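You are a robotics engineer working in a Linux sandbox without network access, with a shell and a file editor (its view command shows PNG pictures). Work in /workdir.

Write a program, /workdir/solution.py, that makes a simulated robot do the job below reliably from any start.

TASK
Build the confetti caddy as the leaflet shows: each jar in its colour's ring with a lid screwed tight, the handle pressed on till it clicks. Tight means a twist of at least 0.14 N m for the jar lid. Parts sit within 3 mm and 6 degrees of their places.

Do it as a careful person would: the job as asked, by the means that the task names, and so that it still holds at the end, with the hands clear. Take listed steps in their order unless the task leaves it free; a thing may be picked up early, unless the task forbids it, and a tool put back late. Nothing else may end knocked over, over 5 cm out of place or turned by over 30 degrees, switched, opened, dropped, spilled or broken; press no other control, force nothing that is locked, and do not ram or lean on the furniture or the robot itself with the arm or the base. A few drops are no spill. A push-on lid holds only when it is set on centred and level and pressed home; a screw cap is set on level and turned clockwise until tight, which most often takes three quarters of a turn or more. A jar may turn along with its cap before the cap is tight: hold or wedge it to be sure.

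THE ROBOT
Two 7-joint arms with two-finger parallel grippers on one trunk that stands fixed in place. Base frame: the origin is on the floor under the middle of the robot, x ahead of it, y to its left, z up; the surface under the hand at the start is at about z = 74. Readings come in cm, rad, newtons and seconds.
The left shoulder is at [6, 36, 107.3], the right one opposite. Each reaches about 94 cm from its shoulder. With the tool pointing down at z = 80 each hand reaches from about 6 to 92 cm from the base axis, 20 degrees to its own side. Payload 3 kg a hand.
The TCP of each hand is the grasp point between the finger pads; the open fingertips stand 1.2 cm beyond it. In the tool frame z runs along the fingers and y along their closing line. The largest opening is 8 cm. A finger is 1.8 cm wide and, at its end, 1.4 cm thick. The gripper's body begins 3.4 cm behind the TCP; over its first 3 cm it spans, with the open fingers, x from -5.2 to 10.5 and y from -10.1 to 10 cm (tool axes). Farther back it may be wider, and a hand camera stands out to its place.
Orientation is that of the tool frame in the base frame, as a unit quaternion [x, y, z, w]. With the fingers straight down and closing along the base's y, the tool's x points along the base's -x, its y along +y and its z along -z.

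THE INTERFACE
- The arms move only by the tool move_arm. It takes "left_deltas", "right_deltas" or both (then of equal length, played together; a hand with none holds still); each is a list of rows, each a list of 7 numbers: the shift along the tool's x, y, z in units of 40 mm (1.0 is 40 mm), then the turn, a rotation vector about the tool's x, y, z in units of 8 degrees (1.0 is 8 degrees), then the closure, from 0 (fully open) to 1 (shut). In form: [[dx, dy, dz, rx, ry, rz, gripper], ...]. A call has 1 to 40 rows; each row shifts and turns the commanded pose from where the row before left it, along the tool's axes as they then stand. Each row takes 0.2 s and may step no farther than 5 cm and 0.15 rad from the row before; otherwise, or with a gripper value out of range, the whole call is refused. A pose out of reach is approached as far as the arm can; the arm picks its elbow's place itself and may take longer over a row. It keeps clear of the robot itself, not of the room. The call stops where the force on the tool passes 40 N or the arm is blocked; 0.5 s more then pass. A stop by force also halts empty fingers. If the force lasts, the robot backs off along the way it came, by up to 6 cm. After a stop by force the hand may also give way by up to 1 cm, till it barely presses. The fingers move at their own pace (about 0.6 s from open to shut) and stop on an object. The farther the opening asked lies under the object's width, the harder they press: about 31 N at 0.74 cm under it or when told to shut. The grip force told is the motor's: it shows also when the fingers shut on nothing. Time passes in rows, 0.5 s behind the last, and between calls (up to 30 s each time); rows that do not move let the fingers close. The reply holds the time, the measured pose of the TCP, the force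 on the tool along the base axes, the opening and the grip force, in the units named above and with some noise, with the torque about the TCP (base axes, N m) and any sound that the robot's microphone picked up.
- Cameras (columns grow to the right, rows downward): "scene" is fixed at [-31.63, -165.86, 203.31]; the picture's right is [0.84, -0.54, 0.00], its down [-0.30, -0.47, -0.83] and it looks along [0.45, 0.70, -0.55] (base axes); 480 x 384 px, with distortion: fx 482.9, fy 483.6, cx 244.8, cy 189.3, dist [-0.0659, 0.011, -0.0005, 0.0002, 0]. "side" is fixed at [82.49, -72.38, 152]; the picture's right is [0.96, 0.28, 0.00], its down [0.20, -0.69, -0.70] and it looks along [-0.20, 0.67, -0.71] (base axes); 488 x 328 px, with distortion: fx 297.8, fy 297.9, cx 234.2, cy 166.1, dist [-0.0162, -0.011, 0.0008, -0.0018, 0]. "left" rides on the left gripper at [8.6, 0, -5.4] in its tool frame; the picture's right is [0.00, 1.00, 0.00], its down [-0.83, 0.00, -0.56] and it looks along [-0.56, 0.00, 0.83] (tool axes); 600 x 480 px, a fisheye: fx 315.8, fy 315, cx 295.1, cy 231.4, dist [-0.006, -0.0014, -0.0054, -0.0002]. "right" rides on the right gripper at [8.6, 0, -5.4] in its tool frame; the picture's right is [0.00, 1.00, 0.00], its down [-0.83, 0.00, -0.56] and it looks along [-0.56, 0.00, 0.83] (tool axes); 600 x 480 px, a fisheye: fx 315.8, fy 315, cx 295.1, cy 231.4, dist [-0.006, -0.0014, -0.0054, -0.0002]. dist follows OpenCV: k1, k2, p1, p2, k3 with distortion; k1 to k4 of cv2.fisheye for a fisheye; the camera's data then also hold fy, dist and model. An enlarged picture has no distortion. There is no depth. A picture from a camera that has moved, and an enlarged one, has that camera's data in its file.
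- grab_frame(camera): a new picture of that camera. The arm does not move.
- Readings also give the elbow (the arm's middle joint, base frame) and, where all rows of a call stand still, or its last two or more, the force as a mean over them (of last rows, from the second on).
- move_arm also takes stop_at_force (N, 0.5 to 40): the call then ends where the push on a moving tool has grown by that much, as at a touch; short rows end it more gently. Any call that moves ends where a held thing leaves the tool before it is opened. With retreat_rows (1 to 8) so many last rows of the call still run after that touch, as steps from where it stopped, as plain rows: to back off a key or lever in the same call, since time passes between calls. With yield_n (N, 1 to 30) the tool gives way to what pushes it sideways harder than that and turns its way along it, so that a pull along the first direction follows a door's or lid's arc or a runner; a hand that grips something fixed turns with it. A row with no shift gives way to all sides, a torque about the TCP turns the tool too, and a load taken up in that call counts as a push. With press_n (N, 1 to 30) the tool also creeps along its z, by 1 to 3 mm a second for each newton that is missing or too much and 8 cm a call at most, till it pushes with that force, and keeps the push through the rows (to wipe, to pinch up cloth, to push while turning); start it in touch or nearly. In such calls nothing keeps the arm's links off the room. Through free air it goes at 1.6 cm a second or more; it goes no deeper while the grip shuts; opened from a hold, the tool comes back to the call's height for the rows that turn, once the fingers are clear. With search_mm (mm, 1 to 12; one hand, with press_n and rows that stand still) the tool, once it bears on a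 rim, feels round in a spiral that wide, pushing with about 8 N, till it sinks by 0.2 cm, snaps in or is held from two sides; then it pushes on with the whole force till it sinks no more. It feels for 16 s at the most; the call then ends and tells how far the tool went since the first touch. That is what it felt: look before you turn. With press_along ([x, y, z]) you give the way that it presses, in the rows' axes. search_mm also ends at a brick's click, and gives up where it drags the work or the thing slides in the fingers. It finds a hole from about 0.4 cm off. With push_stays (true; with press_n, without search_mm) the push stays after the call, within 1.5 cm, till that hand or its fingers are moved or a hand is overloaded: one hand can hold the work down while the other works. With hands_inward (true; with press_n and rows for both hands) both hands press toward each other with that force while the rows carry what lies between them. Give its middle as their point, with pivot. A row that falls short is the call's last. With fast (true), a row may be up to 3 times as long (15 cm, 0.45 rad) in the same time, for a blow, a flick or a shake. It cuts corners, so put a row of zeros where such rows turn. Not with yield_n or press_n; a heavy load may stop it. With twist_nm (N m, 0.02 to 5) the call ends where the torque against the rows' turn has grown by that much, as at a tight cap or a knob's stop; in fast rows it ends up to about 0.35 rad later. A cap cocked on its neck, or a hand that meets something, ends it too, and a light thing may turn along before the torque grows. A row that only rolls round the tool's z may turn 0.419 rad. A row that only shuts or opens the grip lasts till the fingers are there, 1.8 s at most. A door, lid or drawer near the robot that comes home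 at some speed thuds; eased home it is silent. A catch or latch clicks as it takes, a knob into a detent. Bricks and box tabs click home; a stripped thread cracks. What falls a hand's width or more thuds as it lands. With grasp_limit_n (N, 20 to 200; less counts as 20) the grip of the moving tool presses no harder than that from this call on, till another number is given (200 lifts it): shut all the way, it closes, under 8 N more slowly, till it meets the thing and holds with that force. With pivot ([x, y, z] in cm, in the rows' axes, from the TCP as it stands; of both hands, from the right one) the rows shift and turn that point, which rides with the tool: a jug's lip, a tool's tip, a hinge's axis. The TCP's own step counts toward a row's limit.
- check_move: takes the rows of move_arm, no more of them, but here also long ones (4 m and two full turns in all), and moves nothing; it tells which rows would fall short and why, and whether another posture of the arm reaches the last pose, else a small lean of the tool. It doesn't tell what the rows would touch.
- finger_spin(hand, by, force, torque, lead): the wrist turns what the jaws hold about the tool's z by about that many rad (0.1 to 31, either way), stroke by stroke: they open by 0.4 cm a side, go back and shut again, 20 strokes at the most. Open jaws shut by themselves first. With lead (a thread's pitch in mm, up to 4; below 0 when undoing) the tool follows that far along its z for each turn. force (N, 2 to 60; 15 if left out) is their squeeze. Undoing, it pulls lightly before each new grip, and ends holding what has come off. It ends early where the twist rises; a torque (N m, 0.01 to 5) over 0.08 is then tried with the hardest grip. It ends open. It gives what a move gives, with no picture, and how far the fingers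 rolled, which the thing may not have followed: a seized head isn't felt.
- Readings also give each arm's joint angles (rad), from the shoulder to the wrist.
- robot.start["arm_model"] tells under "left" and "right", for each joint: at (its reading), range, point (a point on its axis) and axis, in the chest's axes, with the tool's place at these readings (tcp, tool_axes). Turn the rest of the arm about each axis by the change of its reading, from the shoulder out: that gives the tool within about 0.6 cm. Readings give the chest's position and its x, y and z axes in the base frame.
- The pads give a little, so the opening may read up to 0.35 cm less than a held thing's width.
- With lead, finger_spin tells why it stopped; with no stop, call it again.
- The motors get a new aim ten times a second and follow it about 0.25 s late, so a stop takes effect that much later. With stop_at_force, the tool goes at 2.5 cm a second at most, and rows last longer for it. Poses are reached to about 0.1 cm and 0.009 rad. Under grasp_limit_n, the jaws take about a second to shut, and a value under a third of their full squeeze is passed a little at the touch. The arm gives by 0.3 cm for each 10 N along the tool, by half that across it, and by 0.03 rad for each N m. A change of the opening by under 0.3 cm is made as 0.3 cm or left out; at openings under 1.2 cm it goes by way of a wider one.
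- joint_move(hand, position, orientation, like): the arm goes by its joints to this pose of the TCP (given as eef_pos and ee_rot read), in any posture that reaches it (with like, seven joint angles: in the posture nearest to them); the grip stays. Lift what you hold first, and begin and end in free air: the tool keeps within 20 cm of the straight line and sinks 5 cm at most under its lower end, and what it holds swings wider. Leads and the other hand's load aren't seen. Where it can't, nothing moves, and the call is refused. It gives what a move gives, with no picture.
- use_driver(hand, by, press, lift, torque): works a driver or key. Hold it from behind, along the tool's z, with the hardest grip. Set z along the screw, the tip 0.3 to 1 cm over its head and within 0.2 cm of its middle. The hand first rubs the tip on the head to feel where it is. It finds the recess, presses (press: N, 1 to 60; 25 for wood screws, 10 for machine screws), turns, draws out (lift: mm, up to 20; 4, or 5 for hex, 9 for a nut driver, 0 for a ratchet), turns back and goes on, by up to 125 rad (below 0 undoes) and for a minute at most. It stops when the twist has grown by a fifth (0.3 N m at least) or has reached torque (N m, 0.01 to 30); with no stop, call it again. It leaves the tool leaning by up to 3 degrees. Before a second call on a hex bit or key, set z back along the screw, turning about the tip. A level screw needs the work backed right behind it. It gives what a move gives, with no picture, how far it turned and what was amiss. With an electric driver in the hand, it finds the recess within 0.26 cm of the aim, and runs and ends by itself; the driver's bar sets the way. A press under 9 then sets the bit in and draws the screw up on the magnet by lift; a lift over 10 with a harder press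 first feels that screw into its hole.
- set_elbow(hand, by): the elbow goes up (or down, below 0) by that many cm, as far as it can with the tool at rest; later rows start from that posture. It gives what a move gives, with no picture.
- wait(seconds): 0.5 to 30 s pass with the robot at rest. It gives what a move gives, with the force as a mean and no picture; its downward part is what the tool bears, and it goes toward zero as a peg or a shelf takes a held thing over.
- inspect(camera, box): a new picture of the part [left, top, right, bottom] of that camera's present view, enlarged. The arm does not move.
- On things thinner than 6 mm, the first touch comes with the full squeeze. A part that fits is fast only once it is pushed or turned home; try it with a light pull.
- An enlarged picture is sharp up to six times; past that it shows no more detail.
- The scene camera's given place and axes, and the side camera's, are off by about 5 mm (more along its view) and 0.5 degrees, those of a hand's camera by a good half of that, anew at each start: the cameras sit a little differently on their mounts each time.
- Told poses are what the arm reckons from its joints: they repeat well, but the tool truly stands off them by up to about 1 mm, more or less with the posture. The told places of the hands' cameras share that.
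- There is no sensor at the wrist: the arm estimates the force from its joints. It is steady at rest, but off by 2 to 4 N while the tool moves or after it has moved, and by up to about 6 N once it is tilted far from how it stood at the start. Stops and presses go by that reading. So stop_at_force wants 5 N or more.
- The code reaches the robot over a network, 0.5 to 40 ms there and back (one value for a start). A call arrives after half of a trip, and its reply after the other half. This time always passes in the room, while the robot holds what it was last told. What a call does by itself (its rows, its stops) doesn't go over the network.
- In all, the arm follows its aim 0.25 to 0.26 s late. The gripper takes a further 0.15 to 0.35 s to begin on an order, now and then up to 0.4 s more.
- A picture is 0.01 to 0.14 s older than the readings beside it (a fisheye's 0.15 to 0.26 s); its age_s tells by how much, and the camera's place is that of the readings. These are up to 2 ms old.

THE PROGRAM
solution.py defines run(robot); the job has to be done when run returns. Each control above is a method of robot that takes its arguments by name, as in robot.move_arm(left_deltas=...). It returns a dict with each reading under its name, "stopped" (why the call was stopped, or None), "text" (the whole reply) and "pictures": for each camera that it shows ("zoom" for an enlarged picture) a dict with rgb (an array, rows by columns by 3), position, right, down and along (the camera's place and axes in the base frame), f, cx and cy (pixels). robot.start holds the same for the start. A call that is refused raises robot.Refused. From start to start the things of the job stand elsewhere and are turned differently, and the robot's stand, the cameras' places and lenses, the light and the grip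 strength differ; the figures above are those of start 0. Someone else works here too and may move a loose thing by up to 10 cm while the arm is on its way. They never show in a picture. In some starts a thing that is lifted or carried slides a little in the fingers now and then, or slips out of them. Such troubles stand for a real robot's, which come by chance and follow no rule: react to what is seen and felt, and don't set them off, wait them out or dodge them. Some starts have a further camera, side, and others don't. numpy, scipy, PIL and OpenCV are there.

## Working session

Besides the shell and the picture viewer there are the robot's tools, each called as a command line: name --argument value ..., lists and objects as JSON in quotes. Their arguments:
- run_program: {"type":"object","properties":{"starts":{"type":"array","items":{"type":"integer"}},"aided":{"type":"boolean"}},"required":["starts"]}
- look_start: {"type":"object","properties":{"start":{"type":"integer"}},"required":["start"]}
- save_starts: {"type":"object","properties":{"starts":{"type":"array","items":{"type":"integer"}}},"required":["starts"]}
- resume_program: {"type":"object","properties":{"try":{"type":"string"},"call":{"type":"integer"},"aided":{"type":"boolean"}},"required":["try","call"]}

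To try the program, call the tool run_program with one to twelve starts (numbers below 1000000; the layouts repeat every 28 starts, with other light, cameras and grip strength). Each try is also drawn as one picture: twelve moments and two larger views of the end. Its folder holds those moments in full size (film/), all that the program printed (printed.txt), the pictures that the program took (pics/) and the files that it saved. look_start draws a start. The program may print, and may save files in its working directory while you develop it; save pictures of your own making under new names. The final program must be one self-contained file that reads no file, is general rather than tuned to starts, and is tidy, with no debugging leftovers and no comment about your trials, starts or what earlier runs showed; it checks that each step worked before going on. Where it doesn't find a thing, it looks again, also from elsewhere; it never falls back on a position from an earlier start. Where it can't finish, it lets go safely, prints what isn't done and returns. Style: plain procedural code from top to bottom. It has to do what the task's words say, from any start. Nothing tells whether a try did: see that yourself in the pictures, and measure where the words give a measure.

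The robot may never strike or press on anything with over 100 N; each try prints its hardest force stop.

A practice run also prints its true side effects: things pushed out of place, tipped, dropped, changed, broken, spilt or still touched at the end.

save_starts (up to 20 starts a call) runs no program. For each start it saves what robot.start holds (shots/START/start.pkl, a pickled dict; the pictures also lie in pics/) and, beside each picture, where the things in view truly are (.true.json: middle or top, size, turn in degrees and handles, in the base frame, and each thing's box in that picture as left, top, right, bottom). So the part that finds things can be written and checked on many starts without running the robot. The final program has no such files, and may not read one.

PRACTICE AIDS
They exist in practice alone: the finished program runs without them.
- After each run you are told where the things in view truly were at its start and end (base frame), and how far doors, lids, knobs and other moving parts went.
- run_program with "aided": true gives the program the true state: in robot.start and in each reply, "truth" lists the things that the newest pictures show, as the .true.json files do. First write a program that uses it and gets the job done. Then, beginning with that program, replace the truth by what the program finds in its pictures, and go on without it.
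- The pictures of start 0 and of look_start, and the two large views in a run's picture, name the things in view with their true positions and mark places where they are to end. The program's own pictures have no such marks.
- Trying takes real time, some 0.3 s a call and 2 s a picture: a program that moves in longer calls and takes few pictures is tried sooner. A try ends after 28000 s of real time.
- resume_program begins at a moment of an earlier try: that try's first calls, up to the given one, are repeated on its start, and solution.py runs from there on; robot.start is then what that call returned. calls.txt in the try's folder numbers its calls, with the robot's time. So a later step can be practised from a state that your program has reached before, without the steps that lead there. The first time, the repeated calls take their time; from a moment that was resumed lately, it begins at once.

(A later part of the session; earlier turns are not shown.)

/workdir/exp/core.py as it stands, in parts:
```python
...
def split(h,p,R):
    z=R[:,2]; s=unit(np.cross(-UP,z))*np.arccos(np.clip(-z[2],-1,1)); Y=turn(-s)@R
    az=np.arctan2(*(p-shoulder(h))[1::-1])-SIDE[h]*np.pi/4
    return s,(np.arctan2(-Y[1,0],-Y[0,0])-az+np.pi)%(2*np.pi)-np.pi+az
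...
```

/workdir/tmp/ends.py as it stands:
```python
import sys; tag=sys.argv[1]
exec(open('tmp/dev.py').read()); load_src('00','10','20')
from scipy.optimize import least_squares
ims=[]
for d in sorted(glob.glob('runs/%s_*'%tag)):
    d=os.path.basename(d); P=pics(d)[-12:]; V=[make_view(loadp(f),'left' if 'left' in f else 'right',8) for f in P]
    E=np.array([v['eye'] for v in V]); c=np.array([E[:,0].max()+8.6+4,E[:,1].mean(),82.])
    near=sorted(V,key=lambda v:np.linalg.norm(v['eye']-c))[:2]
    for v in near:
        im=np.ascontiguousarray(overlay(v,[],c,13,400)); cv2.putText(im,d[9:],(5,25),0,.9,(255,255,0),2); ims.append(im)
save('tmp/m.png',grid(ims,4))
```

View /workdir/tmp/m.png

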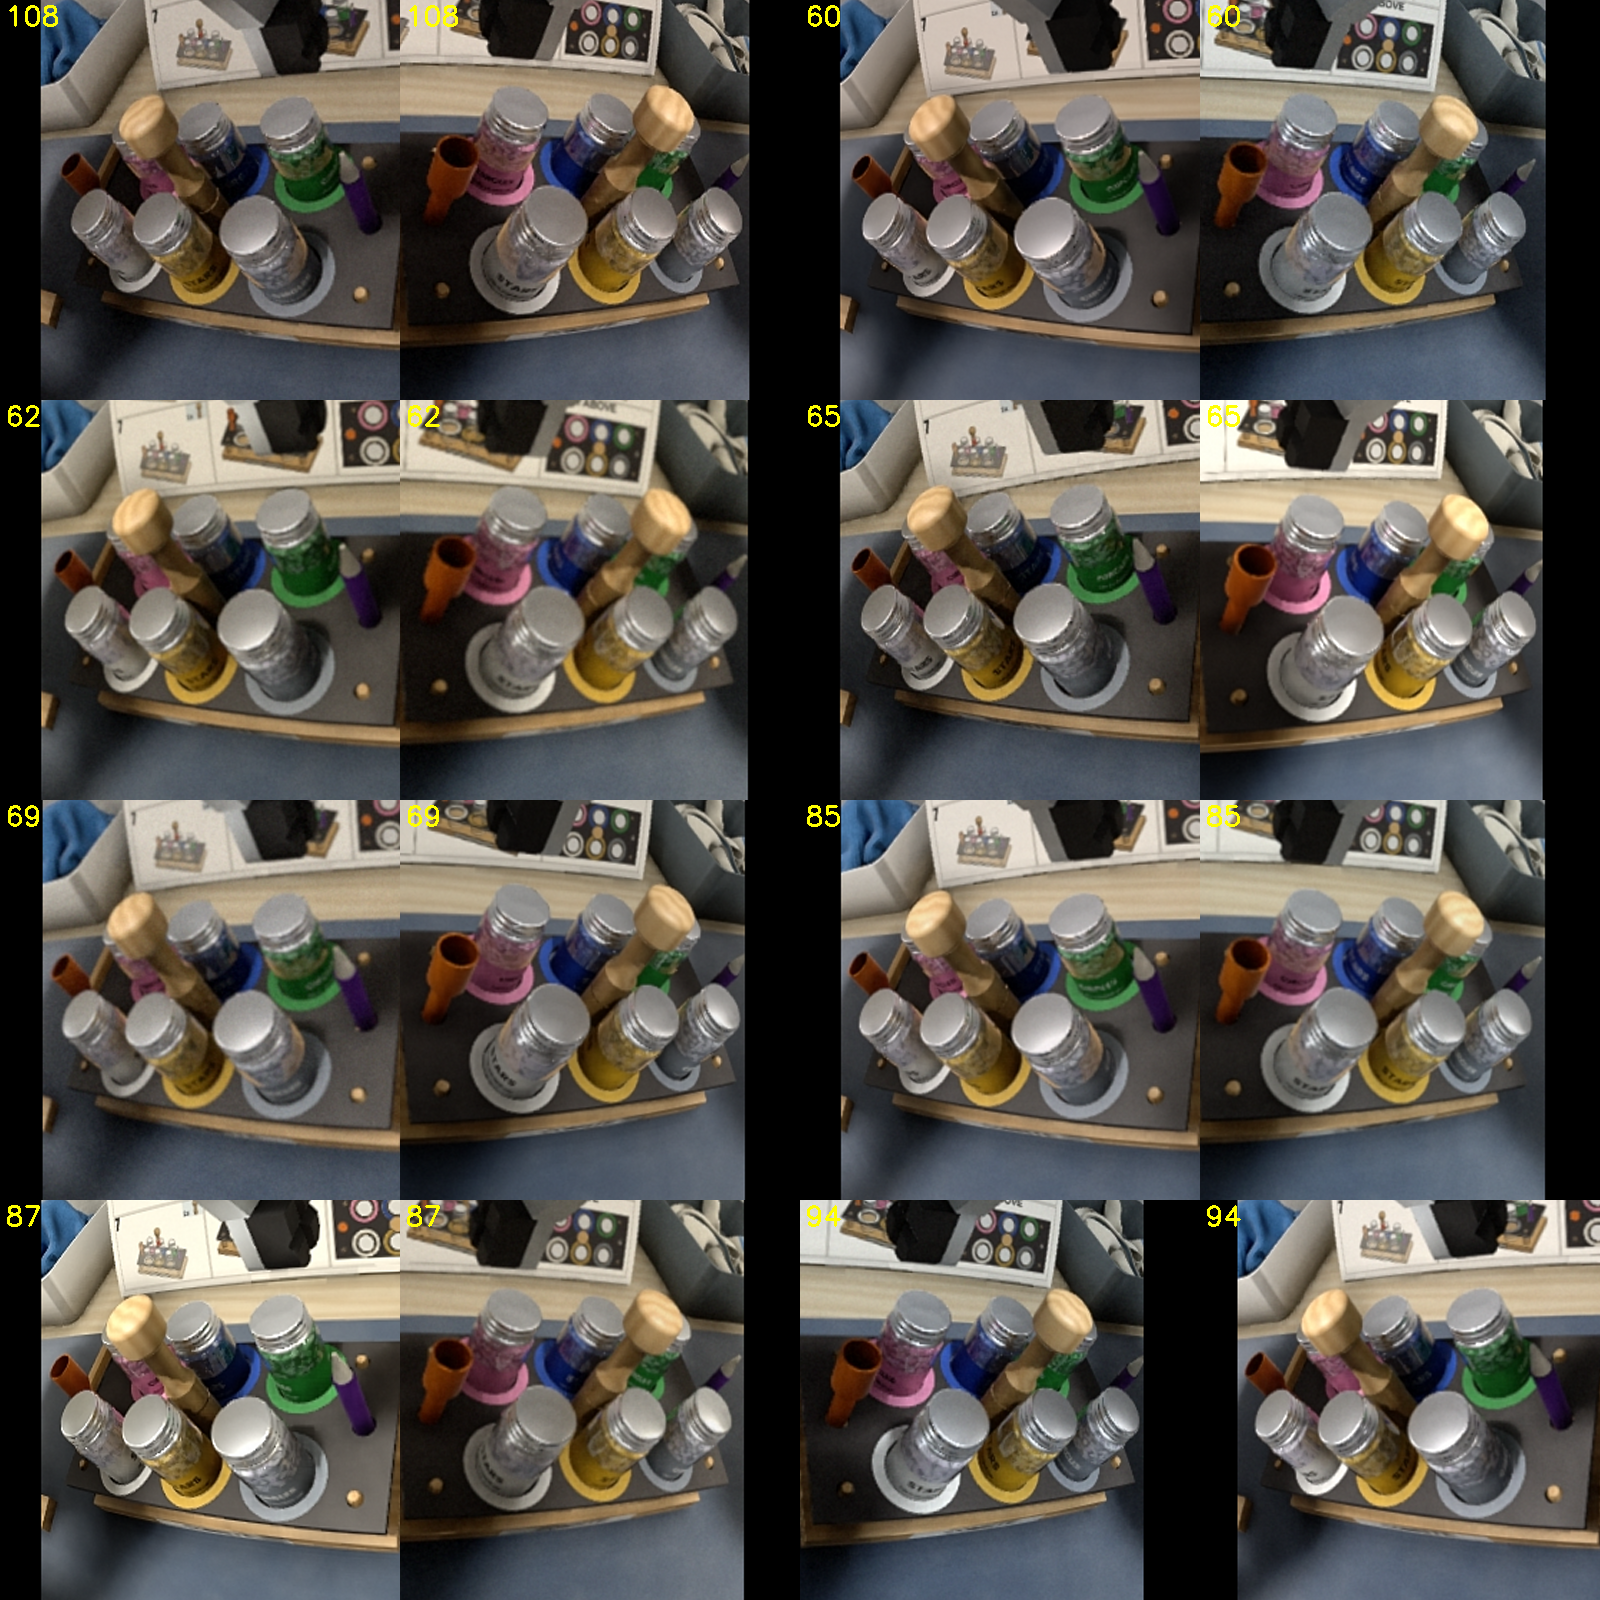

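run_program --starts '[71,72,73,74,75,77,78,79]'

```text
start 71: the program ran to its end; ended at 1655 s after 703 calls; force stops 0; side effects: none; picture: runs/041_start71/film.png
truly, at the start (base frame, cm): wooden pillar middle [60.9, 43.8, 77.5], turned -90.0 degrees; wooden pillar middle [60.9, 38.6, 77.5], turned -90.0 degrees; wooden pillar middle [57.3, 32.4, 77.2], turned 65.0 degrees; wooden pillar middle [81.0, 19.2, 77.2], turned -148.0 degrees; well plate middle [74.4, 35.0, 77.4], turned -90.0 degrees; white confetti jar middle [73.1, -13.2, 79.2], turned -30.0 degrees; gold confetti jar middle [81.0, -13.0, 79.2], turned -178.0 degrees; silver confetti jar middle [77.6, -31.9, 79.2], turned 0.0 degrees; pink confetti jar middle [69.0, -28.1, 79.2], turned -10.0 degrees; blue confetti jar middle [57.1, -9.5, 79.2], turned -6.0 degrees; green confetti jar middle [67.0, -21.2, 79.2], turned -14.0 degrees; confetti scoop middle [53.6, 37.5, 80.0], turned -90.0 degrees; picker pen middle [53.6, 43.5, 80.4], turned -90.0 degrees; jar lid middle [48.2, -23.5, 75.3], turned -17.0 degrees; jar lid middle [54.7, -22.8, 75.5], turned -170.0 degrees; jar lid middle [53.6, -31.9, 75.5], turned 90.0 degrees
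truly, at the end (base frame, cm): wooden pillar middle [64.6, 16.4, 78.1], turned 50.0 degrees; wooden pillar middle [64.3, -5.0, 78.1], turned -104.0 degrees; wooden pillar middle [73.5, 15.4, 78.1], turned 79.0 degrees; wooden pillar middle [73.3, -4.2, 78.1], turned -163.0 degrees; well plate middle [68.9, 5.7, 81.0], turned -91.0 degrees; white confetti jar middle [65.6, 11.9, 81.0], turned -115.0 degrees; gold confetti jar middle [65.5, 5.6, 81.0], turned -30.0 degrees; silver confetti jar middle [65.4, -0.5, 81.0], turned 148.0 degrees; pink confetti jar middle [72.4, 11.8, 81.0], turned -172.0 degrees; blue confetti jar middle [72.4, 5.6, 81.0], turned 66.0 degrees; green confetti jar middle [72.4, -0.6, 81.0], turned 56.0 degrees; confetti scoop middle [69.1, 16.2, 80.8], turned -30.0 degrees; picker pen middle [68.8, -4.9, 81.2], turned 179.0 degrees; jar lid middle [65.4, -0.5, 85.2], turned 151.0 degrees; jar lid middle [72.4, 11.8, 85.2], turned 60.0 degrees; jar lid middle [65.6, 11.9, 85.2], turned -129.0 degrees
The caddy is built.

start 72: the program ran to its end; ended at 1696 s after 698 calls; force stops 0; side effects: none; picture: runs/041_start72/film.png
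truly, at the start (base frame, cm): wooden pillar middle [55.9, 28.8, 77.5], turned -90.0 degrees; wooden pillar middle [60.3, 17.6, 77.2], turned 75.0 degrees; wooden pillar middle [52.8, 18.8, 77.2], turned 110.0 degrees; wooden pillar middle [50.3, 13.8, 77.2], turned 176.0 degrees; well plate middle [69.4, 20.0, 77.4], turned -90.0 degrees; white confetti jar middle [71.6, -46.6, 79.2], turned -179.0 degrees; gold confetti jar middle [68.9, -26.0, 79.2], turned 165.0 degrees; silver confetti jar middle [46.5, -32.0, 79.2], turned 68.0 degrees; pink confetti jar middle [65.3, -48.5, 79.2], turned -38.0 degrees; blue confetti jar middle [75.7, -24.8, 79.2], turned -179.0 degrees; green confetti jar middle [61.5, -41.0, 79.2], turned -79.0 degrees; confetti scoop middle [48.6, 22.5, 80.0], turned -90.0 degrees; picker pen middle [48.6, 28.5, 80.4], turned -90.0 degrees; jar lid middle [40.4, -24.3, 74.7], turned 9.0 degrees; jar lid middle [48.6, -38.7, 75.5], turned 90.0 degrees; jar lid middle [50.7, -48.3, 75.5], turned -97.0 degrees
truly, at the end (base frame, cm): wooden pillar middle [59.5, 1.3, 78.1], turned 46.0 degrees; wooden pillar middle [68.4, 0.3, 78.1], turned 78.0 degrees; wooden pillar middle [59.5, -20.2, 78.1], turned 124.0 degrees; wooden pillar middle [68.5, -19.3, 78.1], turned 88.0 degrees; well plate middle [64.0, -9.4, 81.0], turned -90.0 degrees; white confetti jar middle [60.6, -3.3, 81.0], turned 147.0 degrees; gold confetti jar middle [60.5, -9.5, 81.0], turned 145.0 degrees; silver confetti jar middle [60.7, -15.6, 81.0], turned -21.0 degrees; pink confetti jar middle [67.4, -3.3, 81.0], turned -57.0 degrees; blue confetti jar middle [67.3, -9.5, 81.0], turned 135.0 degrees; green confetti jar middle [67.3, -15.7, 81.0], turned -105.0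 degrees; confetti scoop middle [63.9, 1.2, 80.8], turned 151.0 degrees; picker pen middle [63.9, -20.0, 81.2], turned 121.0 degrees; jar lid middle [67.3, -15.7, 85.2], turned 54.0 degrees; jar lid middle [60.6, -3.3, 85.2], turned -79.0 degrees; jar lid middle [60.5, -9.5, 85.2], turned 133.0 degrees
The caddy is built.

start 73: the program ran to its end; ended at 1899 s after 784 calls; force stops 0; side effects: none; picture: runs/041_start73/film.png
truly, at the start (base frame, cm): wooden pillar middle [65.9, 38.8, 77.5], turned -90.0 degrees; wooden pillar middle [62.3, 27.2, 77.2], turned 82.0 degrees; wooden pillar middle [65.9, 28.4, 77.5], turned -90.0 degrees; wooden pillar middle [55.6, 28.4, 77.2], turned 106.0 degrees; well plate middle [79.4, 30.0, 77.4], turned -90.0 degrees; white confetti jar middle [85.4, -30.6, 79.2], turned 86.0 degrees; gold confetti jar middle [79.9, -17.7, 79.2], turned -176.0 degrees; silver confetti jar middle [83.9, -39.3, 79.2], turned -137.0 degrees; pink confetti jar middle [75.1, -34.7, 79.2], turned -41.0 degrees; blue confetti jar middle [51.6, -26.1, 78.4], turned 86.0 degrees; green confetti jar middle [74.4, -28.7, 79.2], turned 0.0 degrees; confetti scoop middle [58.6, 32.5, 80.0], turned -90.0 degrees; picker pen middle [58.6, 38.5, 80.4], turned -90.0 degrees; jar lid middle [65.5, -16.0, 75.5], turned 9.0 degrees; jar lid middle [58.6, -28.7, 75.5], turned 90.0 degrees; jar lid middle [58.6, -36.9, 75.5], turned 90.0 degrees
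truly, at the end (base frame, cm): wooden pillar middle [69.4, -10.2, 78.1], turned 30.0 degrees; wooden pillar middle [78.3, 10.3, 78.1], turned 98.0 degrees; wooden pillar middle [78.4, -9.3, 78.1], turned 58.0 degrees; wooden pillar middle [69.3, 11.2, 78.1], turned 125.0 degrees; well plate middle [73.9, 0.6, 81.0], turned -90.0 degrees; white confetti jar middle [70.5, 6.7, 81.0], turned 99.0 degrees; gold confetti jar middle [70.4, 0.6, 81.0], turned 176.0 degrees; silver confetti jar middle [70.4, -5.6, 81.0], turned -134.0 degrees; pink confetti jar middle [77.3, 6.7, 81.0], turned 102.0 degrees; blue confetti jar middle [77.2, 0.5, 81.0], turned 98.0 degrees; green confetti jar middle [77.3, -5.7, 81.0], turned 13.0 degrees; confetti scoop middle [73.9, 11.1, 80.8], turned 150.0 degrees; picker pen middle [73.9, -10.1, 81.2], turned -59.0 degrees; jar lid middle [77.3, 6.7, 85.2], turned 154.0 degrees; jar lid middle [77.3, -5.7, 85.2], turned -88.0 degrees; jar lid middle [70.4, 0.6, 85.2], turned -11.0 degrees
Looking again: the left arm did not get to its aim: stopped in row 5 (left hand): the held thing left the tool; the commanded pose is now the 
The caddy is built.

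start 74: the program ran to its end; ended at 1748 s after 729 calls; force stops 0; side effects: none; picture: runs/041_start74/film.png
truly, at the start (base frame, cm): wooden pillar middle [65.0, 26.8, 77.2], turned 177.0 degrees; wooden pillar middle [60.9, 33.6, 77.5], turned -90.0 degrees; wooden pillar middle [60.9, 28.4, 77.5], turned -90.0 degrees; wooden pillar middle [47.8, 27.8, 76.4], turned -111.0 degrees; well plate middle [74.4, 30.0, 77.4], turned -90.0 degrees; white confetti jar middle [59.8, -17.3, 79.2], turned -70.0 degrees; gold confetti jar middle [69.4, -20.5, 79.2], turned 0.0 degrees; silver confetti jar middle [78.3, -38.5, 79.2], turned -104.0 degrees; pink confetti jar middle [70.1, -40.8, 79.2], turned 116.0 degrees; blue confetti jar middle [53.4, -17.7, 79.2], turned -20.0 degrees; green confetti jar middle [70.8, -26.2, 79.2], turned 83.0 degrees; confetti scoop middle [53.6, 32.5, 80.0], turned -90.0 degrees; picker pen middle [53.6, 38.5, 80.4], turned -90.0 degrees; jar lid middle [47.0, -30.7, 74.7], turned -38.0 degrees; jar lid middle [55.1, -36.9, 75.5], turned 75.0 degrees; jar lid middle [61.7, -34.3, 75.5], turned 47.0 degrees
truly, at the end (base frame, cm): wooden pillar middle [73.4, -9.2, 78.1], turned -52.0 degrees; wooden pillar middle [64.5, 11.3, 78.1], turned 80.0 degrees; wooden pillar middle [64.3, -10.1, 78.1], turned 160.0 degrees; well plate middle [68.9, 0.6, 81.0], turned -91.0 degrees; white confetti jar middle [65.6, 6.9, 81.0], turned -65.0 degrees; gold confetti jar middle [65.4, 0.6, 81.0], turned 74.0 degrees; silver confetti jar middle [65.3, -5.5, 81.0], turned 101.0 degrees; pink confetti jar middle [72.3, 6.8, 81.0], turned 112.0 degrees; blue confetti jar middle [72.2, 0.6, 81.0], turned 44.0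 degrees; green confetti jar middle [72.2, -5.6, 81.0], turned -170.0 degrees; confetti scoop middle [69.0, 11.2, 80.8], turned 149.0 degrees; picker pen middle [68.8, -10.0, 81.2], turned 122.0 degrees; jar lid middle [65.6, 6.9, 85.2], turned -169.0 degrees; jar lid middle [72.2, -5.6, 85.2], turned -48.0 degrees; jar lid middle [72.2, 0.6, 85.2], turned -70.0 degrees; jar lid middle [65.3, -5.5, 85.2], turned -118.0 degrees
Looking again: the lid is not where it was
The caddy is built.

start 75: the program ran to its end; ended at 1892 s after 794 calls; force stops 0; side effects: none; picture: runs/041_start75/film.png
truly, at the start (base frame, cm): wooden pillar middle [65.9, 38.8, 77.5], turned -90.0 degrees; wooden pillar middle [65.9, 33.6, 77.5], turned -90.0 degrees; wooden pillar middle [62.3, 30.2, 77.2], turned -134.0 degrees; wooden pillar middle [57.4, -5.1, 77.2], turned 51.0 degrees; well plate middle [79.4, 30.0, 77.4], turned -90.0 degrees; white confetti jar middle [83.8, -34.9, 79.2], turned -20.0 degrees; gold confetti jar middle [75.1, -22.1, 79.2], turned -135.0 degrees; silver confetti jar middle [83.6, -13.9, 79.2], turned -92.0 degrees; pink confetti jar middle [74.1, -39.5, 79.2], turned -44.0 degrees; blue confetti jar middle [84.4, -21.6, 79.2], turned -118.0 degrees; green confetti jar middle [72.9, -28.8, 79.2], turned -146.0 degrees; confetti scoop middle [58.6, 32.5, 80.0], turned -90.0 degrees; picker pen middle [58.6, 38.5, 80.4], turned -90.0 degrees; jar lid middle [53.0, -38.7, 75.2], turned -156.0 degrees; jar lid middle [58.6, -28.7, 75.5], turned 90.0 degrees; jar lid middle [59.5, -34.8, 75.5], turned -144.0 degrees
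truly, at the end (base frame, cm): wooden pillar middle [69.4, -10.1, 78.1], turned 31.0 degrees; wooden pillar middle [78.4, 10.4, 78.1], turned 77.0 degrees; wooden pillar middle [69.4, 11.3, 78.1], turned -62.0 degrees; wooden pillar middle [78.4, -9.2, 78.1], turned 35.0 degrees; well plate middle [73.9, 0.6, 81.0], turned -90.0 degrees; white confetti jar middle [70.5, 6.8, 81.0], turned -17.0 degrees; gold confetti jar middle [70.5, 0.7, 81.0], turned -70.0 degrees; silver confetti jar middle [70.7, -5.7, 81.0], turned 151.0 degrees; pink confetti jar middle [77.3, 6.8, 81.0], turned -18.0 degrees; blue confetti jar middle [77.3, 0.6, 81.0], turned -43.0 degrees; green confetti jar middle [77.3, -5.7, 81.0], turned -81.0 degrees; confetti scoop middle [73.9, 11.1, 80.8], turned 150.0 degrees; picker pen middle [73.9, -10.0, 81.2], turned -59.0 degrees; jar lid middle [70.7, -5.7, 85.2], turned -167.0 degrees; jar lid middle [77.3, -5.7, 85.2], turned 9.0 degrees; jar lid middle [70.5, 6.8, 85.2], turned 83.0 degrees
Looking again: the left arm did not get to its aim: stopped in row 8 (left hand): the held thing left the tool; the commanded pose is now the 
Looking again: the lid is not where it was
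The caddy is built.

start 77: the program ran to its end; ended at 1936 s after 807 calls; force stops 0; side effects: none; picture: runs/041_start77/film.png
truly, at the start (base frame, cm): wooden pillar middle [52.0, 37.7, 77.2], turned -1.0 degrees; wooden pillar middle [60.4, 39.3, 77.2], turned 19.0 degrees; wooden pillar middle [55.9, 38.4, 77.5], turned -90.0 degrees; wooden pillar middle [47.0, 35.2, 77.2], turned -149.0 degrees; well plate middle [69.4, 40.0, 77.4], turned -90.0 degrees; white confetti jar middle [70.9, -12.3, 79.2], turned 10.0 degrees; gold confetti jar middle [46.6, -13.3, 79.2], turned 12.0 degrees; silver confetti jar middle [71.5, -24.5, 79.2], turned -43.0 degrees; pink confetti jar middle [64.0, -31.2, 79.2], turned -96.0 degrees; blue confetti jar middle [74.8, -4.5, 79.2], turned -39.0 degrees; green confetti jar middle [64.1, -15.9, 79.2], turned 31.0 degrees; confetti scoop middle [48.6, 42.5, 80.0], turned -90.0 degrees; picker pen middle [48.6, 48.5, 80.4], turned -90.0 degrees; jar lid middle [43.0, -6.9, 75.2], turned 152.0 degrees; jar lid middle [48.6, -18.7, 75.5], turned 90.0 degrees; jar lid middle [50.5, -30.9, 75.5], turned -1.0 degrees
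truly, at the end (base frame, cm): wooden pillar middle [59.4, 21.1, 78.1], turned -1.0 degrees; wooden pillar middle [68.5, 0.7, 78.1], turned -39.0 degrees; wooden pillar middle [68.4, 20.3, 78.1], turned -105.0 degrees; wooden pillar middle [59.5, -0.3, 78.1], turned -72.0 degrees; well plate middle [63.9, 10.4, 81.0], turned -89.0 degrees; white confetti jar middle [60.4, 16.7, 81.0], turned 14.0 degrees; gold confetti jar middle [60.5, 10.4, 81.0], turned 1.0 degrees; silver confetti jar middle [60.6, 4.2, 81.0], turned 46.0 degrees; pink confetti jar middle [67.3, 16.7, 81.0], turned 35.0 degrees; blue confetti jar middle [67.2, 10.5, 81.0], turned -32.0 degrees; green confetti jar middle [67.4, 4.4, 81.0], turned 113.0 degrees; confetti scoop middle [63.8, 21.1, 80.8], turned 150.0 degrees; picker pen middle [64.0, -0.1, 81.2], turned -179.0 degrees; jar lid middle [60.6, 4.2, 85.2], turned 39.0 degrees; jar lid middle [67.4, 4.4, 85.2], turned -54.0 degrees; jar lid middle [60.5, 10.4, 85.2], turned -102.0 degrees
Looking again: the fingers missed the silver jar
The caddy is built.

start 78: the program ran to its end; ended at 1892 s after 812 calls; force stops 0; side effects: none; picture: runs/041_start78/film.png
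truly, at the start (base frame, cm): wooden pillar middle [51.4, 28.7, 77.2], turned 117.0 degrees; wooden pillar middle [55.9, 33.6, 77.5], turned -90.0 degrees; wooden pillar middle [55.9, 28.4, 77.5], turned -90.0 degrees; wooden pillar middle [41.4, 42.2, 74.8], turned 77.0 degrees; well plate middle [69.4, 30.0, 77.4], turned -90.0 degrees; white confetti jar middle [74.2, -28.2, 79.2], turned 11.0 degrees; gold confetti jar middle [65.4, -17.2, 79.2], turned 145.0 degrees; silver confetti jar middle [72.6, -36.9, 79.2], turned 0.0 degrees; pink confetti jar middle [64.4, -36.9, 79.2], turned 0.0 degrees; blue confetti jar middle [76.3, -17.3, 79.2], turned -63.0 degrees; green confetti jar middle [66.8, -25.0, 79.2], turned -64.0 degrees; confetti scoop middle [48.6, 32.5, 80.0], turned -90.0 degrees; picker pen middle [48.6, 38.5, 80.4], turned -90.0 degrees; jar lid middle [42.1, -14.3, 74.7], turned 177.0 degrees; jar lid middle [51.8, -30.7, 75.5], turned 61.0 degrees; jar lid middle [48.6, -36.9, 75.5], turned 90.0 degrees
truly, at the end (base frame, cm): wooden pillar middle [68.5, 10.4, 78.1], turned 134.0 degrees; wooden pillar middle [59.5, -10.1, 78.1], turned 76.0 degrees; wooden pillar middle [68.5, -9.3, 78.1], turned 31.0 degrees; wooden pillar middle [59.6, 11.3, 78.1], turned -87.0 degrees; well plate middle [64.1, 0.6, 81.0], turned -90.0 degrees; white confetti jar middle [60.6, 6.8, 81.0], turned -9.0 degrees; gold confetti jar middle [60.6, 0.6, 81.0], turned 91.0 degrees; silver confetti jar middle [60.6, -5.6, 81.0], turned -63.0 degrees; pink confetti jar middle [67.4, 6.7, 81.0], turned 139.0 degrees; blue confetti jar middle [67.3, 0.5, 81.0], turned -7.0 degrees; green confetti jar middle [67.3, -5.6, 81.0], turned -115.0 degrees; confetti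 scoop middle [64.1, 11.2, 80.8], turned 150.0 degrees; picker pen middle [63.9, -10.0, 81.2], turned -180.0 degrees; jar lid middle [67.4, 6.7, 85.2], turned 38.0 degrees; jar lid middle [60.6, 6.8, 85.2], turned -95.0 degrees; jar lid middle [60.6, -5.6, 85.2], turned -82.0 degrees
Looking again: the fingers missed the pillar
Looking again: the fingers missed the pillar
Looking again: the right arm did not get to its aim: stopped in row 8 (right hand): the held thing left the tool; the commanded pose is now the
The caddy is built.

start 79: the program ran to its end; ended at 2108 s after 851 calls; force stops 0; side effects: none; picture: runs/041_start79/film.png
truly, at the start (base frame, cm): wooden pillar middle [50.9, 28.8, 77.5], turned -90.0 degrees; wooden pillar middle [50.9, 23.6, 77.5], turned -90.0 degrees; wooden pillar middle [50.9, 18.4, 77.5], turned -90.0 degrees; wooden pillar middle [39.1, 31.5, 77.2], turned -88.0 degrees; well plate middle [64.4, 20.0, 77.4], turned -90.0 degrees; white confetti jar middle [69.4, -40.8, 79.2], turned -1.0 degrees; gold confetti jar middle [59.4, -30.5, 79.2], turned 0.0 degrees; silver confetti jar middle [68.5, -50.5, 79.2], turned -151.0 degrees; pink confetti jar middle [63.7, -43.5, 79.2], turned 6.0 degrees; blue confetti jar middle [40.3, -27.1, 79.2], turned 158.0 degrees; green confetti jar middle [57.4, -36.7, 79.2], turned -76.0 degrees; confetti scoop middle [43.6, 22.5, 80.0], turned -90.0 degrees; picker pen middle [43.6, 28.5, 80.4], turned -90.0 degrees; jar lid middle [50.3, -26.1, 75.5], turned -57.0 degrees; jar lid middle [43.6, -38.7, 75.5], turned 90.0 degrees; jar lid middle [43.6, -46.9, 75.5], turned 90.0 degrees
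truly, at the end (base frame, cm): wooden pillar middle [54.1, -19.2, 78.1], turned 32.0 degrees; wooden pillar middle [63.6, 1.1, 78.1], turned 150.0 degrees; wooden pillar middle [63.2, -18.5, 78.1], turned -59.0 degrees; wooden pillar middle [54.6, 2.2, 78.1], turned 155.0 degrees; well plate middle [58.9, -8.6, 81.0], turned -92.0 degrees; white confetti jar middle [55.7, -2.3, 81.0], turned 6.0 degrees; gold confetti jar middle [55.6, -8.5, 81.0], turned 87.0 degrees; silver confetti jar middle [55.2, -14.8, 81.0], turned 155.0 degrees; pink confetti jar middle [62.5, -2.5, 81.0], turned -175.0 degrees; blue confetti jar middle [62.3, -8.7, 81.0], turned -132.0 degrees; green confetti jar middle [62.2, -14.8, 81.0], turned -125.0 degrees; confetti scoop middle [59.2, 2.0, 80.8], turned -32.0 degrees; picker pen middle [58.6, -19.2, 81.2], turned -79.0 degrees; jar lid middle [62.5, -2.5, 85.2], turned 165.0 degrees; jar lid middle [62.2, -14.8, 85.2], turned -94.0 degrees; jar lid middle [55.7, -2.3, 85.2], turned -59.0 degrees
Looking again: the left hand met the silver jar too early
The caddy is built.
```

```bash
cd /workdir && cmp solution.py tmp/final_040.py && echo same && OMP_NUM_THREADS=1 python tmp/ends.py 041; ls runs | grep 041; ls runs/041_start74 runs/041_start74/film
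```

```text
same
041_start71
041_start72
041_start73
041_start74
041_start75
041_start77
041_start78
041_start79
runs/041_start74:
calls.txt
film
film.png
pics
printed.txt
solution.py

runs/041_start74/film:
00_0s.png
01_52s.png
02_121s.png
03_184s.png
04_265s.png
05_402s.png
06_558s.png
07_781s.png
08_1104s.png
09_1306s.png
10_1532s.png
11_1748s.png
```

View /workdir/tmp/m.png

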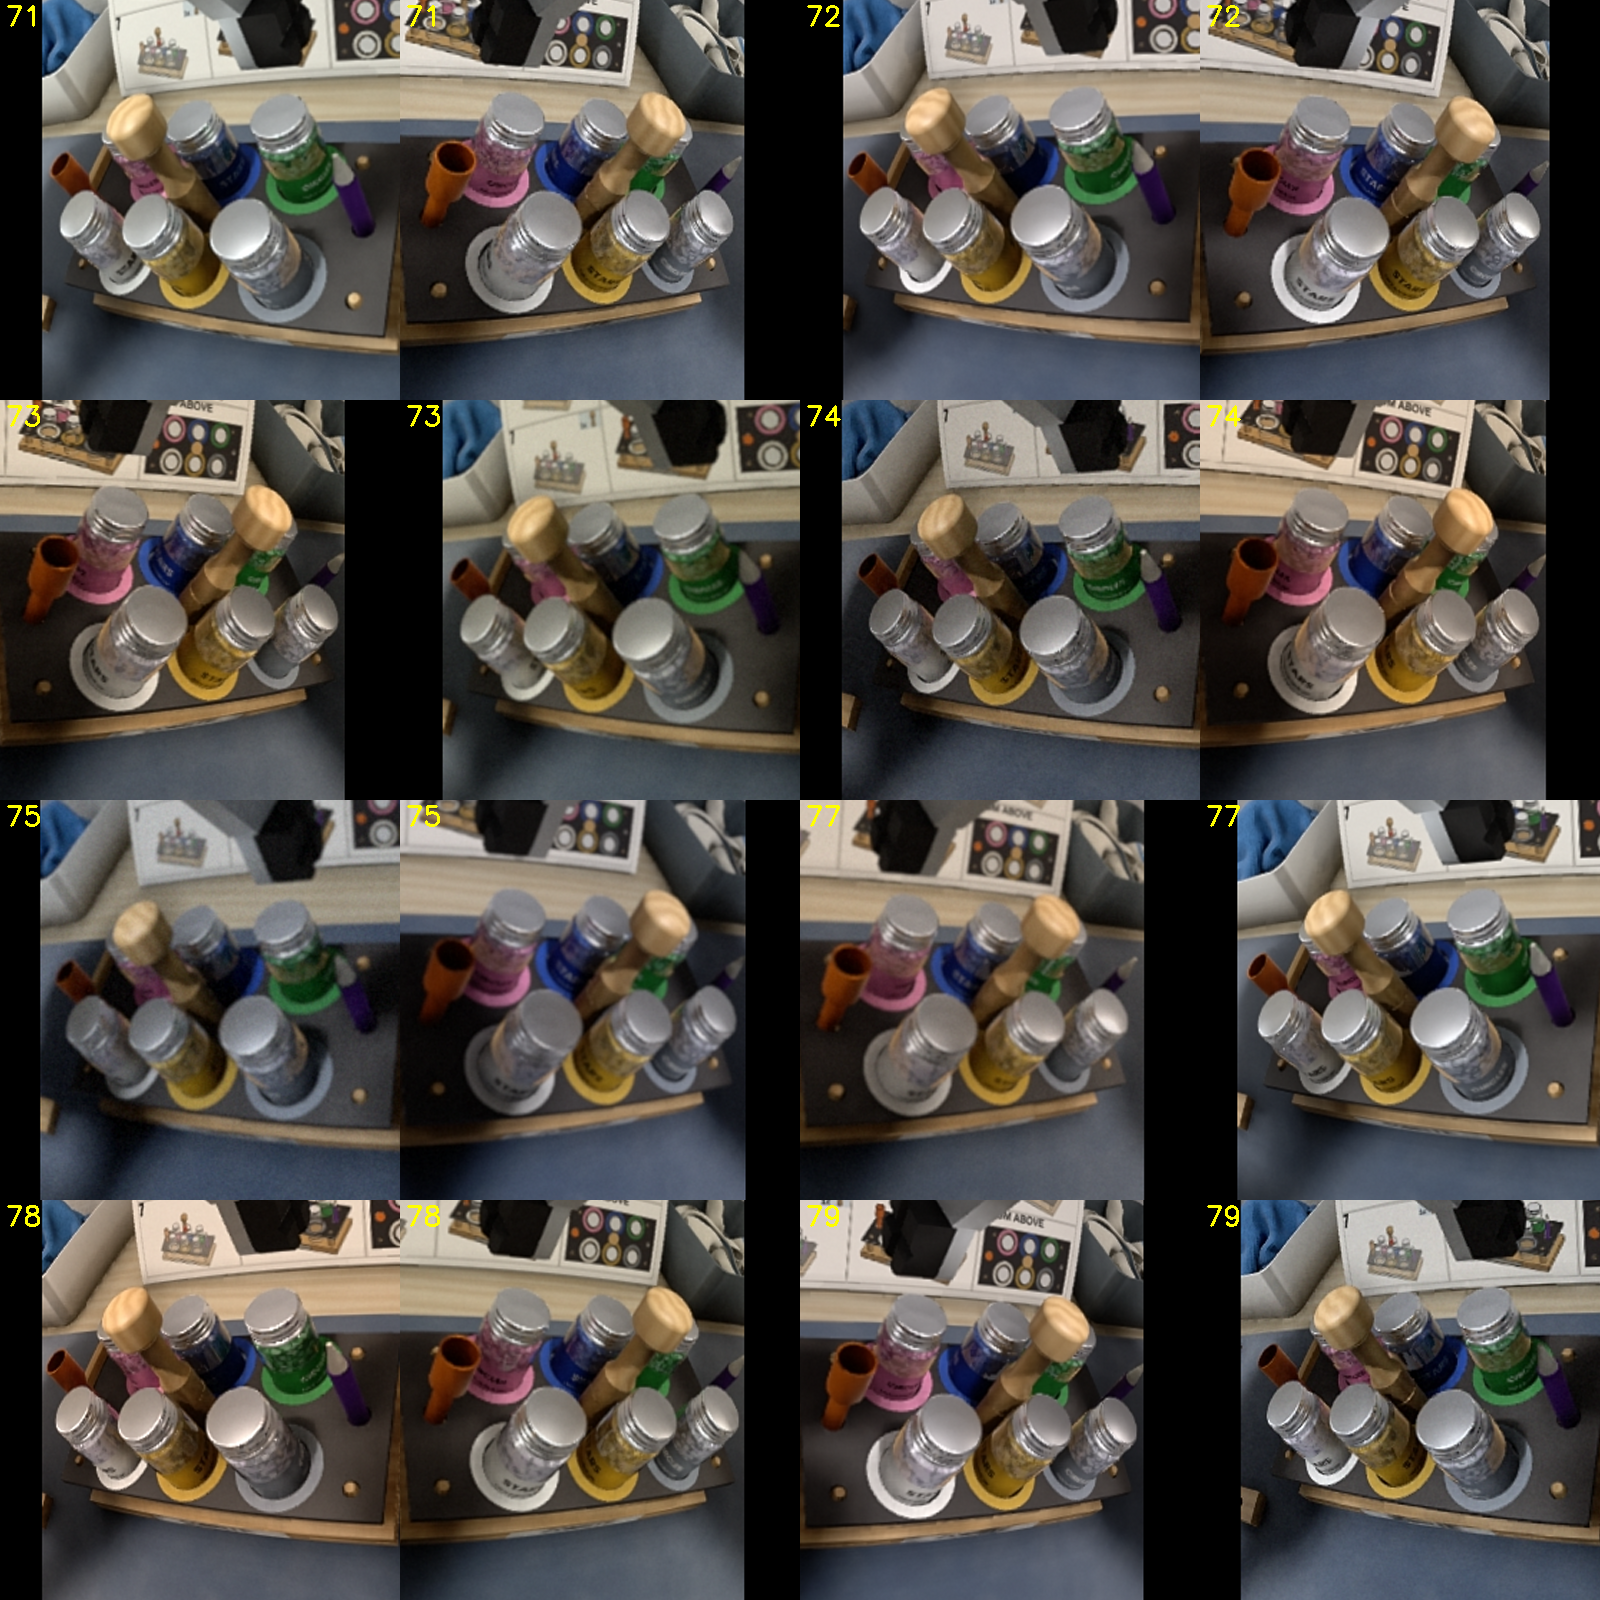

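View /workdir/runs/041_start74/film.png

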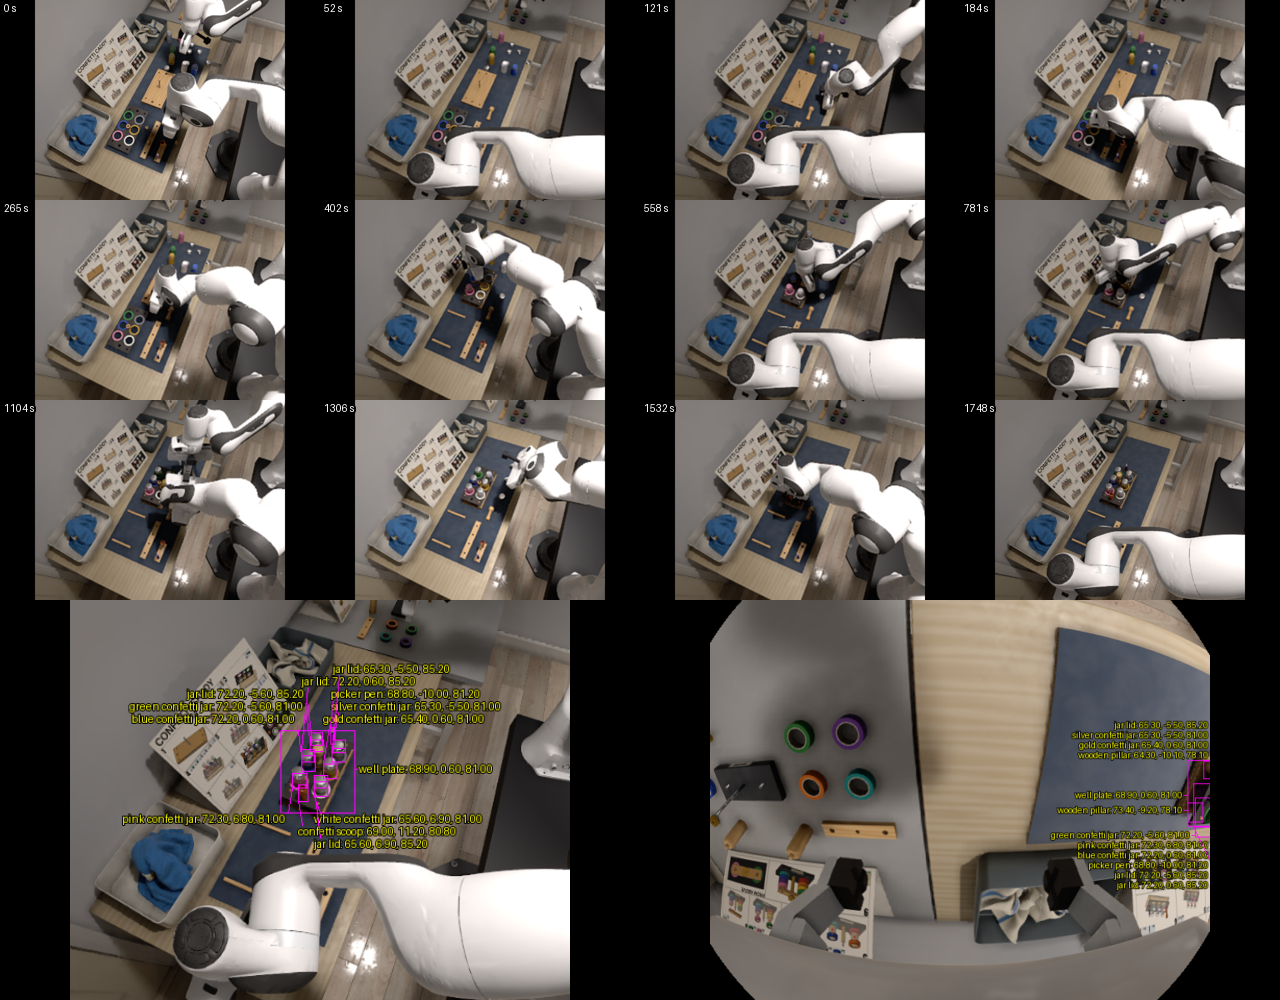

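```bash
cd /workdir && for d in runs/040_start* runs/041_start*; do echo "== $d"; cat $d/printed.txt; done; ls runs/041_start74/pics | head -80
```

```text
== runs/040_start108
The caddy is built.
== runs/040_start60
The caddy is built.
== runs/040_start62
The caddy is built.
== runs/040_start65
Looking again: the right arm did not get to its aim: stopped in row 12 (right hand): the held thing left the tool; the commanded pose is now th
Looking again: the right arm did not get to its aim: stopped in row 9 (right hand): the held thing left the tool; the commanded pose is now the
Looking again: the right arm did not get to its aim: stopped in row 9 (right hand): the held thing left the tool; the commanded pose is now the
Looking again: the white jar does not sit in the fingers as it should
Looking again: the right arm did not get to its aim: stopped in row 20 (right hand): the held thing left the tool; the commanded pose is now th
The caddy is built.
== runs/040_start69
The caddy is built.
== runs/040_start85
Looking again: the lid is not where it was
Looking again: the right arm did not get to its aim: stopped in row 20 (right hand): the held thing left the tool; the commanded pose is now th
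Looking again: the left arm did not get to its aim: stopped in row 38 (left hand): the held thing left the tool; the commanded pose is now the
Looking again: no part for the silver lid is in sight and in reach
Looking again: the left arm did not get to its aim: stopped in row 14 (left hand): the held thing left the tool; the commanded pose is now the
Looking again: the pen does not sit in the fingers as it should
The caddy is built.
== runs/040_start87
The caddy is built.
== runs/040_start94
Looking again: the right arm did not get to its aim: stopped in row 5 (right hand): the held thing left the tool; the commanded pose is now the
Looking again: the lid is not where it was
Looking again: the scoop did not come along
The caddy is built.
== runs/041_start71
The caddy is built.
== runs/041_start72
The caddy is built.
== runs/041_start73
Looking again: the left arm did not get to its aim: stopped in row 5 (left hand): the held thing left the tool; the commanded pose is now the 
The caddy is built.
== runs/041_start74
Looking again: the lid is not where it was
The caddy is built.
== runs/041_start75
Looking again: the left arm did not get to its aim: stopped in row 8 (left hand): the held thing left the tool; the commanded pose is now the 
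Looking again: the lid is not where it was
The caddy is built.
== runs/041_start77
Looking again: the fingers missed the silver jar
The caddy is built.
== runs/041_start78
Looking again: the fingers missed the pillar
Looking again: the fingers missed the pillar
Looking again: the right arm did not get to its aim: stopped in row 8 (right hand): the held thing left the tool; the commanded pose is now the
The caddy is built.
== runs/041_start79
Looking again: the left hand met the silver jar too early
The caddy is built.
000_left.json
000_left.png
000_right.json
000_right.png
000_scene.json
000_scene.png
000_side.json
000_side.png
002_left.json
002_left.png
003_right.json
003_right.png
005_left.json
005_left.png
006_right.json
006_right.png
010_zoom.json
010_zoom.png
011_left.json
011_left.png
014_zoom.json
014_zoom.png
015_left.json
015_left.png
017_zoom.json
017_zoom.png
018_left.json
018_left.png
022_zoom.json
022_zoom.png
023_right.json
023_right.png
026_zoom.json
026_zoom.png
027_right.json
027_right.png
029_zoom.json
029_zoom.png
030_right.json
030_right.png
037_left.json
037_left.png
038_right.json
038_right.png
040_left.json
040_left.png
041_right.json
041_right.png
044_left.json
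044_left.png
045_right.json
045_right.png
047_left.json
047_left.png
048_right.json
048_right.png
050_left.json
050_left.png
051_right.json
051_right.png
054_left.json
054_left.png
055_right.json
055_right.png
061_right.json
061_right.png
062_zoom.json
062_zoom.png
064_zoom.json
064_zoom.png
070_zoom.json
070_zoom.png
073_zoom.json
073_zoom.png
079_zoom.json
079_zoom.png
084_left.json
084_left.png
085_zoom.json
085_zoom.png
```

```bash
cd /workdir && head -3 runs/041_start74/calls.txt | cut -c1-160; grep -E "grab_frame|inspect" runs/041_start74/calls.txt | cut -c1-110 | sed -n 30,110p
```

```text
1 1.8 s move_arm
2 1.8 s grab_frame
3 1.9 s grab_frame
52 104.3 s inspect
54 106.0 s inspect
59 114.5 s inspect
61 121.0 s inspect
66 128.1 s inspect
70 142.2 s grab_frame
71 142.6 s inspect
73 144.3 s inspect
78 153.1 s inspect
81 165.9 s inspect
82 167.1 s grab_frame
87 174.6 s inspect
90 183.8 s grab_frame
91 184.0 s inspect
93 185.7 s inspect
98 194.3 s inspect
100 198.9 s inspect
101 200.3 s grab_frame
106 207.5 s inspect
109 213.2 s grab_frame
110 213.3 s inspect
112 215.1 s inspect
117 224.1 s inspect
119 230.3 s inspect
120 231.6 s grab_frame
125 238.8 s inspect
128 246.3 s grab_frame
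129 246.5 s inspect
131 248.2 s inspect
136 257.1 s inspect
138 265.5 s inspect
139 266.9 s grab_frame
144 274.7 s inspect
146 279.0 s grab_frame
149 283.6 s grab_frame
150 283.6 s inspect
152 285.6 s inspect
157 294.4 s inspect
159 298.7 s inspect
164 310.4 s inspect
169 326.5 s grab_frame
170 327.0 s inspect
172 329.1 s inspect
177 338.4 s inspect
179 348.4 s inspect
180 352.0 s grab_frame
185 362.6 s inspect
189 381.8 s grab_frame
190 382.2 s inspect
192 384.4 s inspect
197 393.7 s inspect
199 401.7 s inspect
200 405.6 s grab_frame
205 416.3 s inspect
210 432.3 s grab_frame
211 432.7 s inspect
213 434.7 s inspect
218 443.6 s inspect
220 451.1 s inspect
221 454.1 s grab_frame
226 464.6 s inspect
230 481.7 s grab_frame
231 482.0 s inspect
233 483.9 s inspect
238 492.3 s inspect
240 499.4 s inspect
241 502.4 s grab_frame
246 512.8 s inspect
251 527.7 s grab_frame
252 527.9 s inspect
254 529.9 s inspect
259 538.9 s inspect
261 545.7 s inspect
262 549.0 s grab_frame
267 559.8 s inspect
270 568.6 s grab_frame
271 568.6 s inspect
273 570.5 s inspect
278 579.0 s inspect
280 585.3 s inspect
281 588.3 s grab_frame
```

```bash
cd /workdir && python - <<'E'
import glob,cv2,numpy as np,os
fs=sorted(glob.glob('runs/041_start74/pics/*.png'),key=lambda f:int(os.path.basename(f).split('_')[0]))
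fs=[f for f in fs if 160<=int(os.path.basename(f).split('_')[0])<=245]
print([os.path.basename(f) for f in fs])
fs=[f for f in fs if 'zoom' not in f][:6]
ims=[]
for f in fs:
    im=cv2.resize(cv2.imread(f),(750,600)); cv2.putText(im,os.path.basename(f),(5,25),0,0.9,(0,255,255),2); ims.append(im)
while len(ims)%2: ims.append(np.zeros_like(ims[0]))
cv2.imwrite('tmp/p74.png',np.vstack([np.hstack(ims[i:i+2]) for i in range(0,len(ims),2)]))
E
```

```text
['162_zoom.png', '163_left.png', '168_zoom.png', '170_left.png', '174_left.png', '175_zoom.png', '177_zoom.png', '182_zoom.png', '185_zoom.png', '190_zoom.png', '196_right.png', '197_zoom.png', '199_zoom.png', '204_zoom.png', '207_zoom.png', '208_right.png', '213_zoom.png', '218_left.png', '219_zoom.png', '221_zoom.png', '226_zoom.png', '229_zoom.png', '230_left.png', '235_zoom.png', '241_right.png', '242_zoom.png', '244_zoom.png']
```

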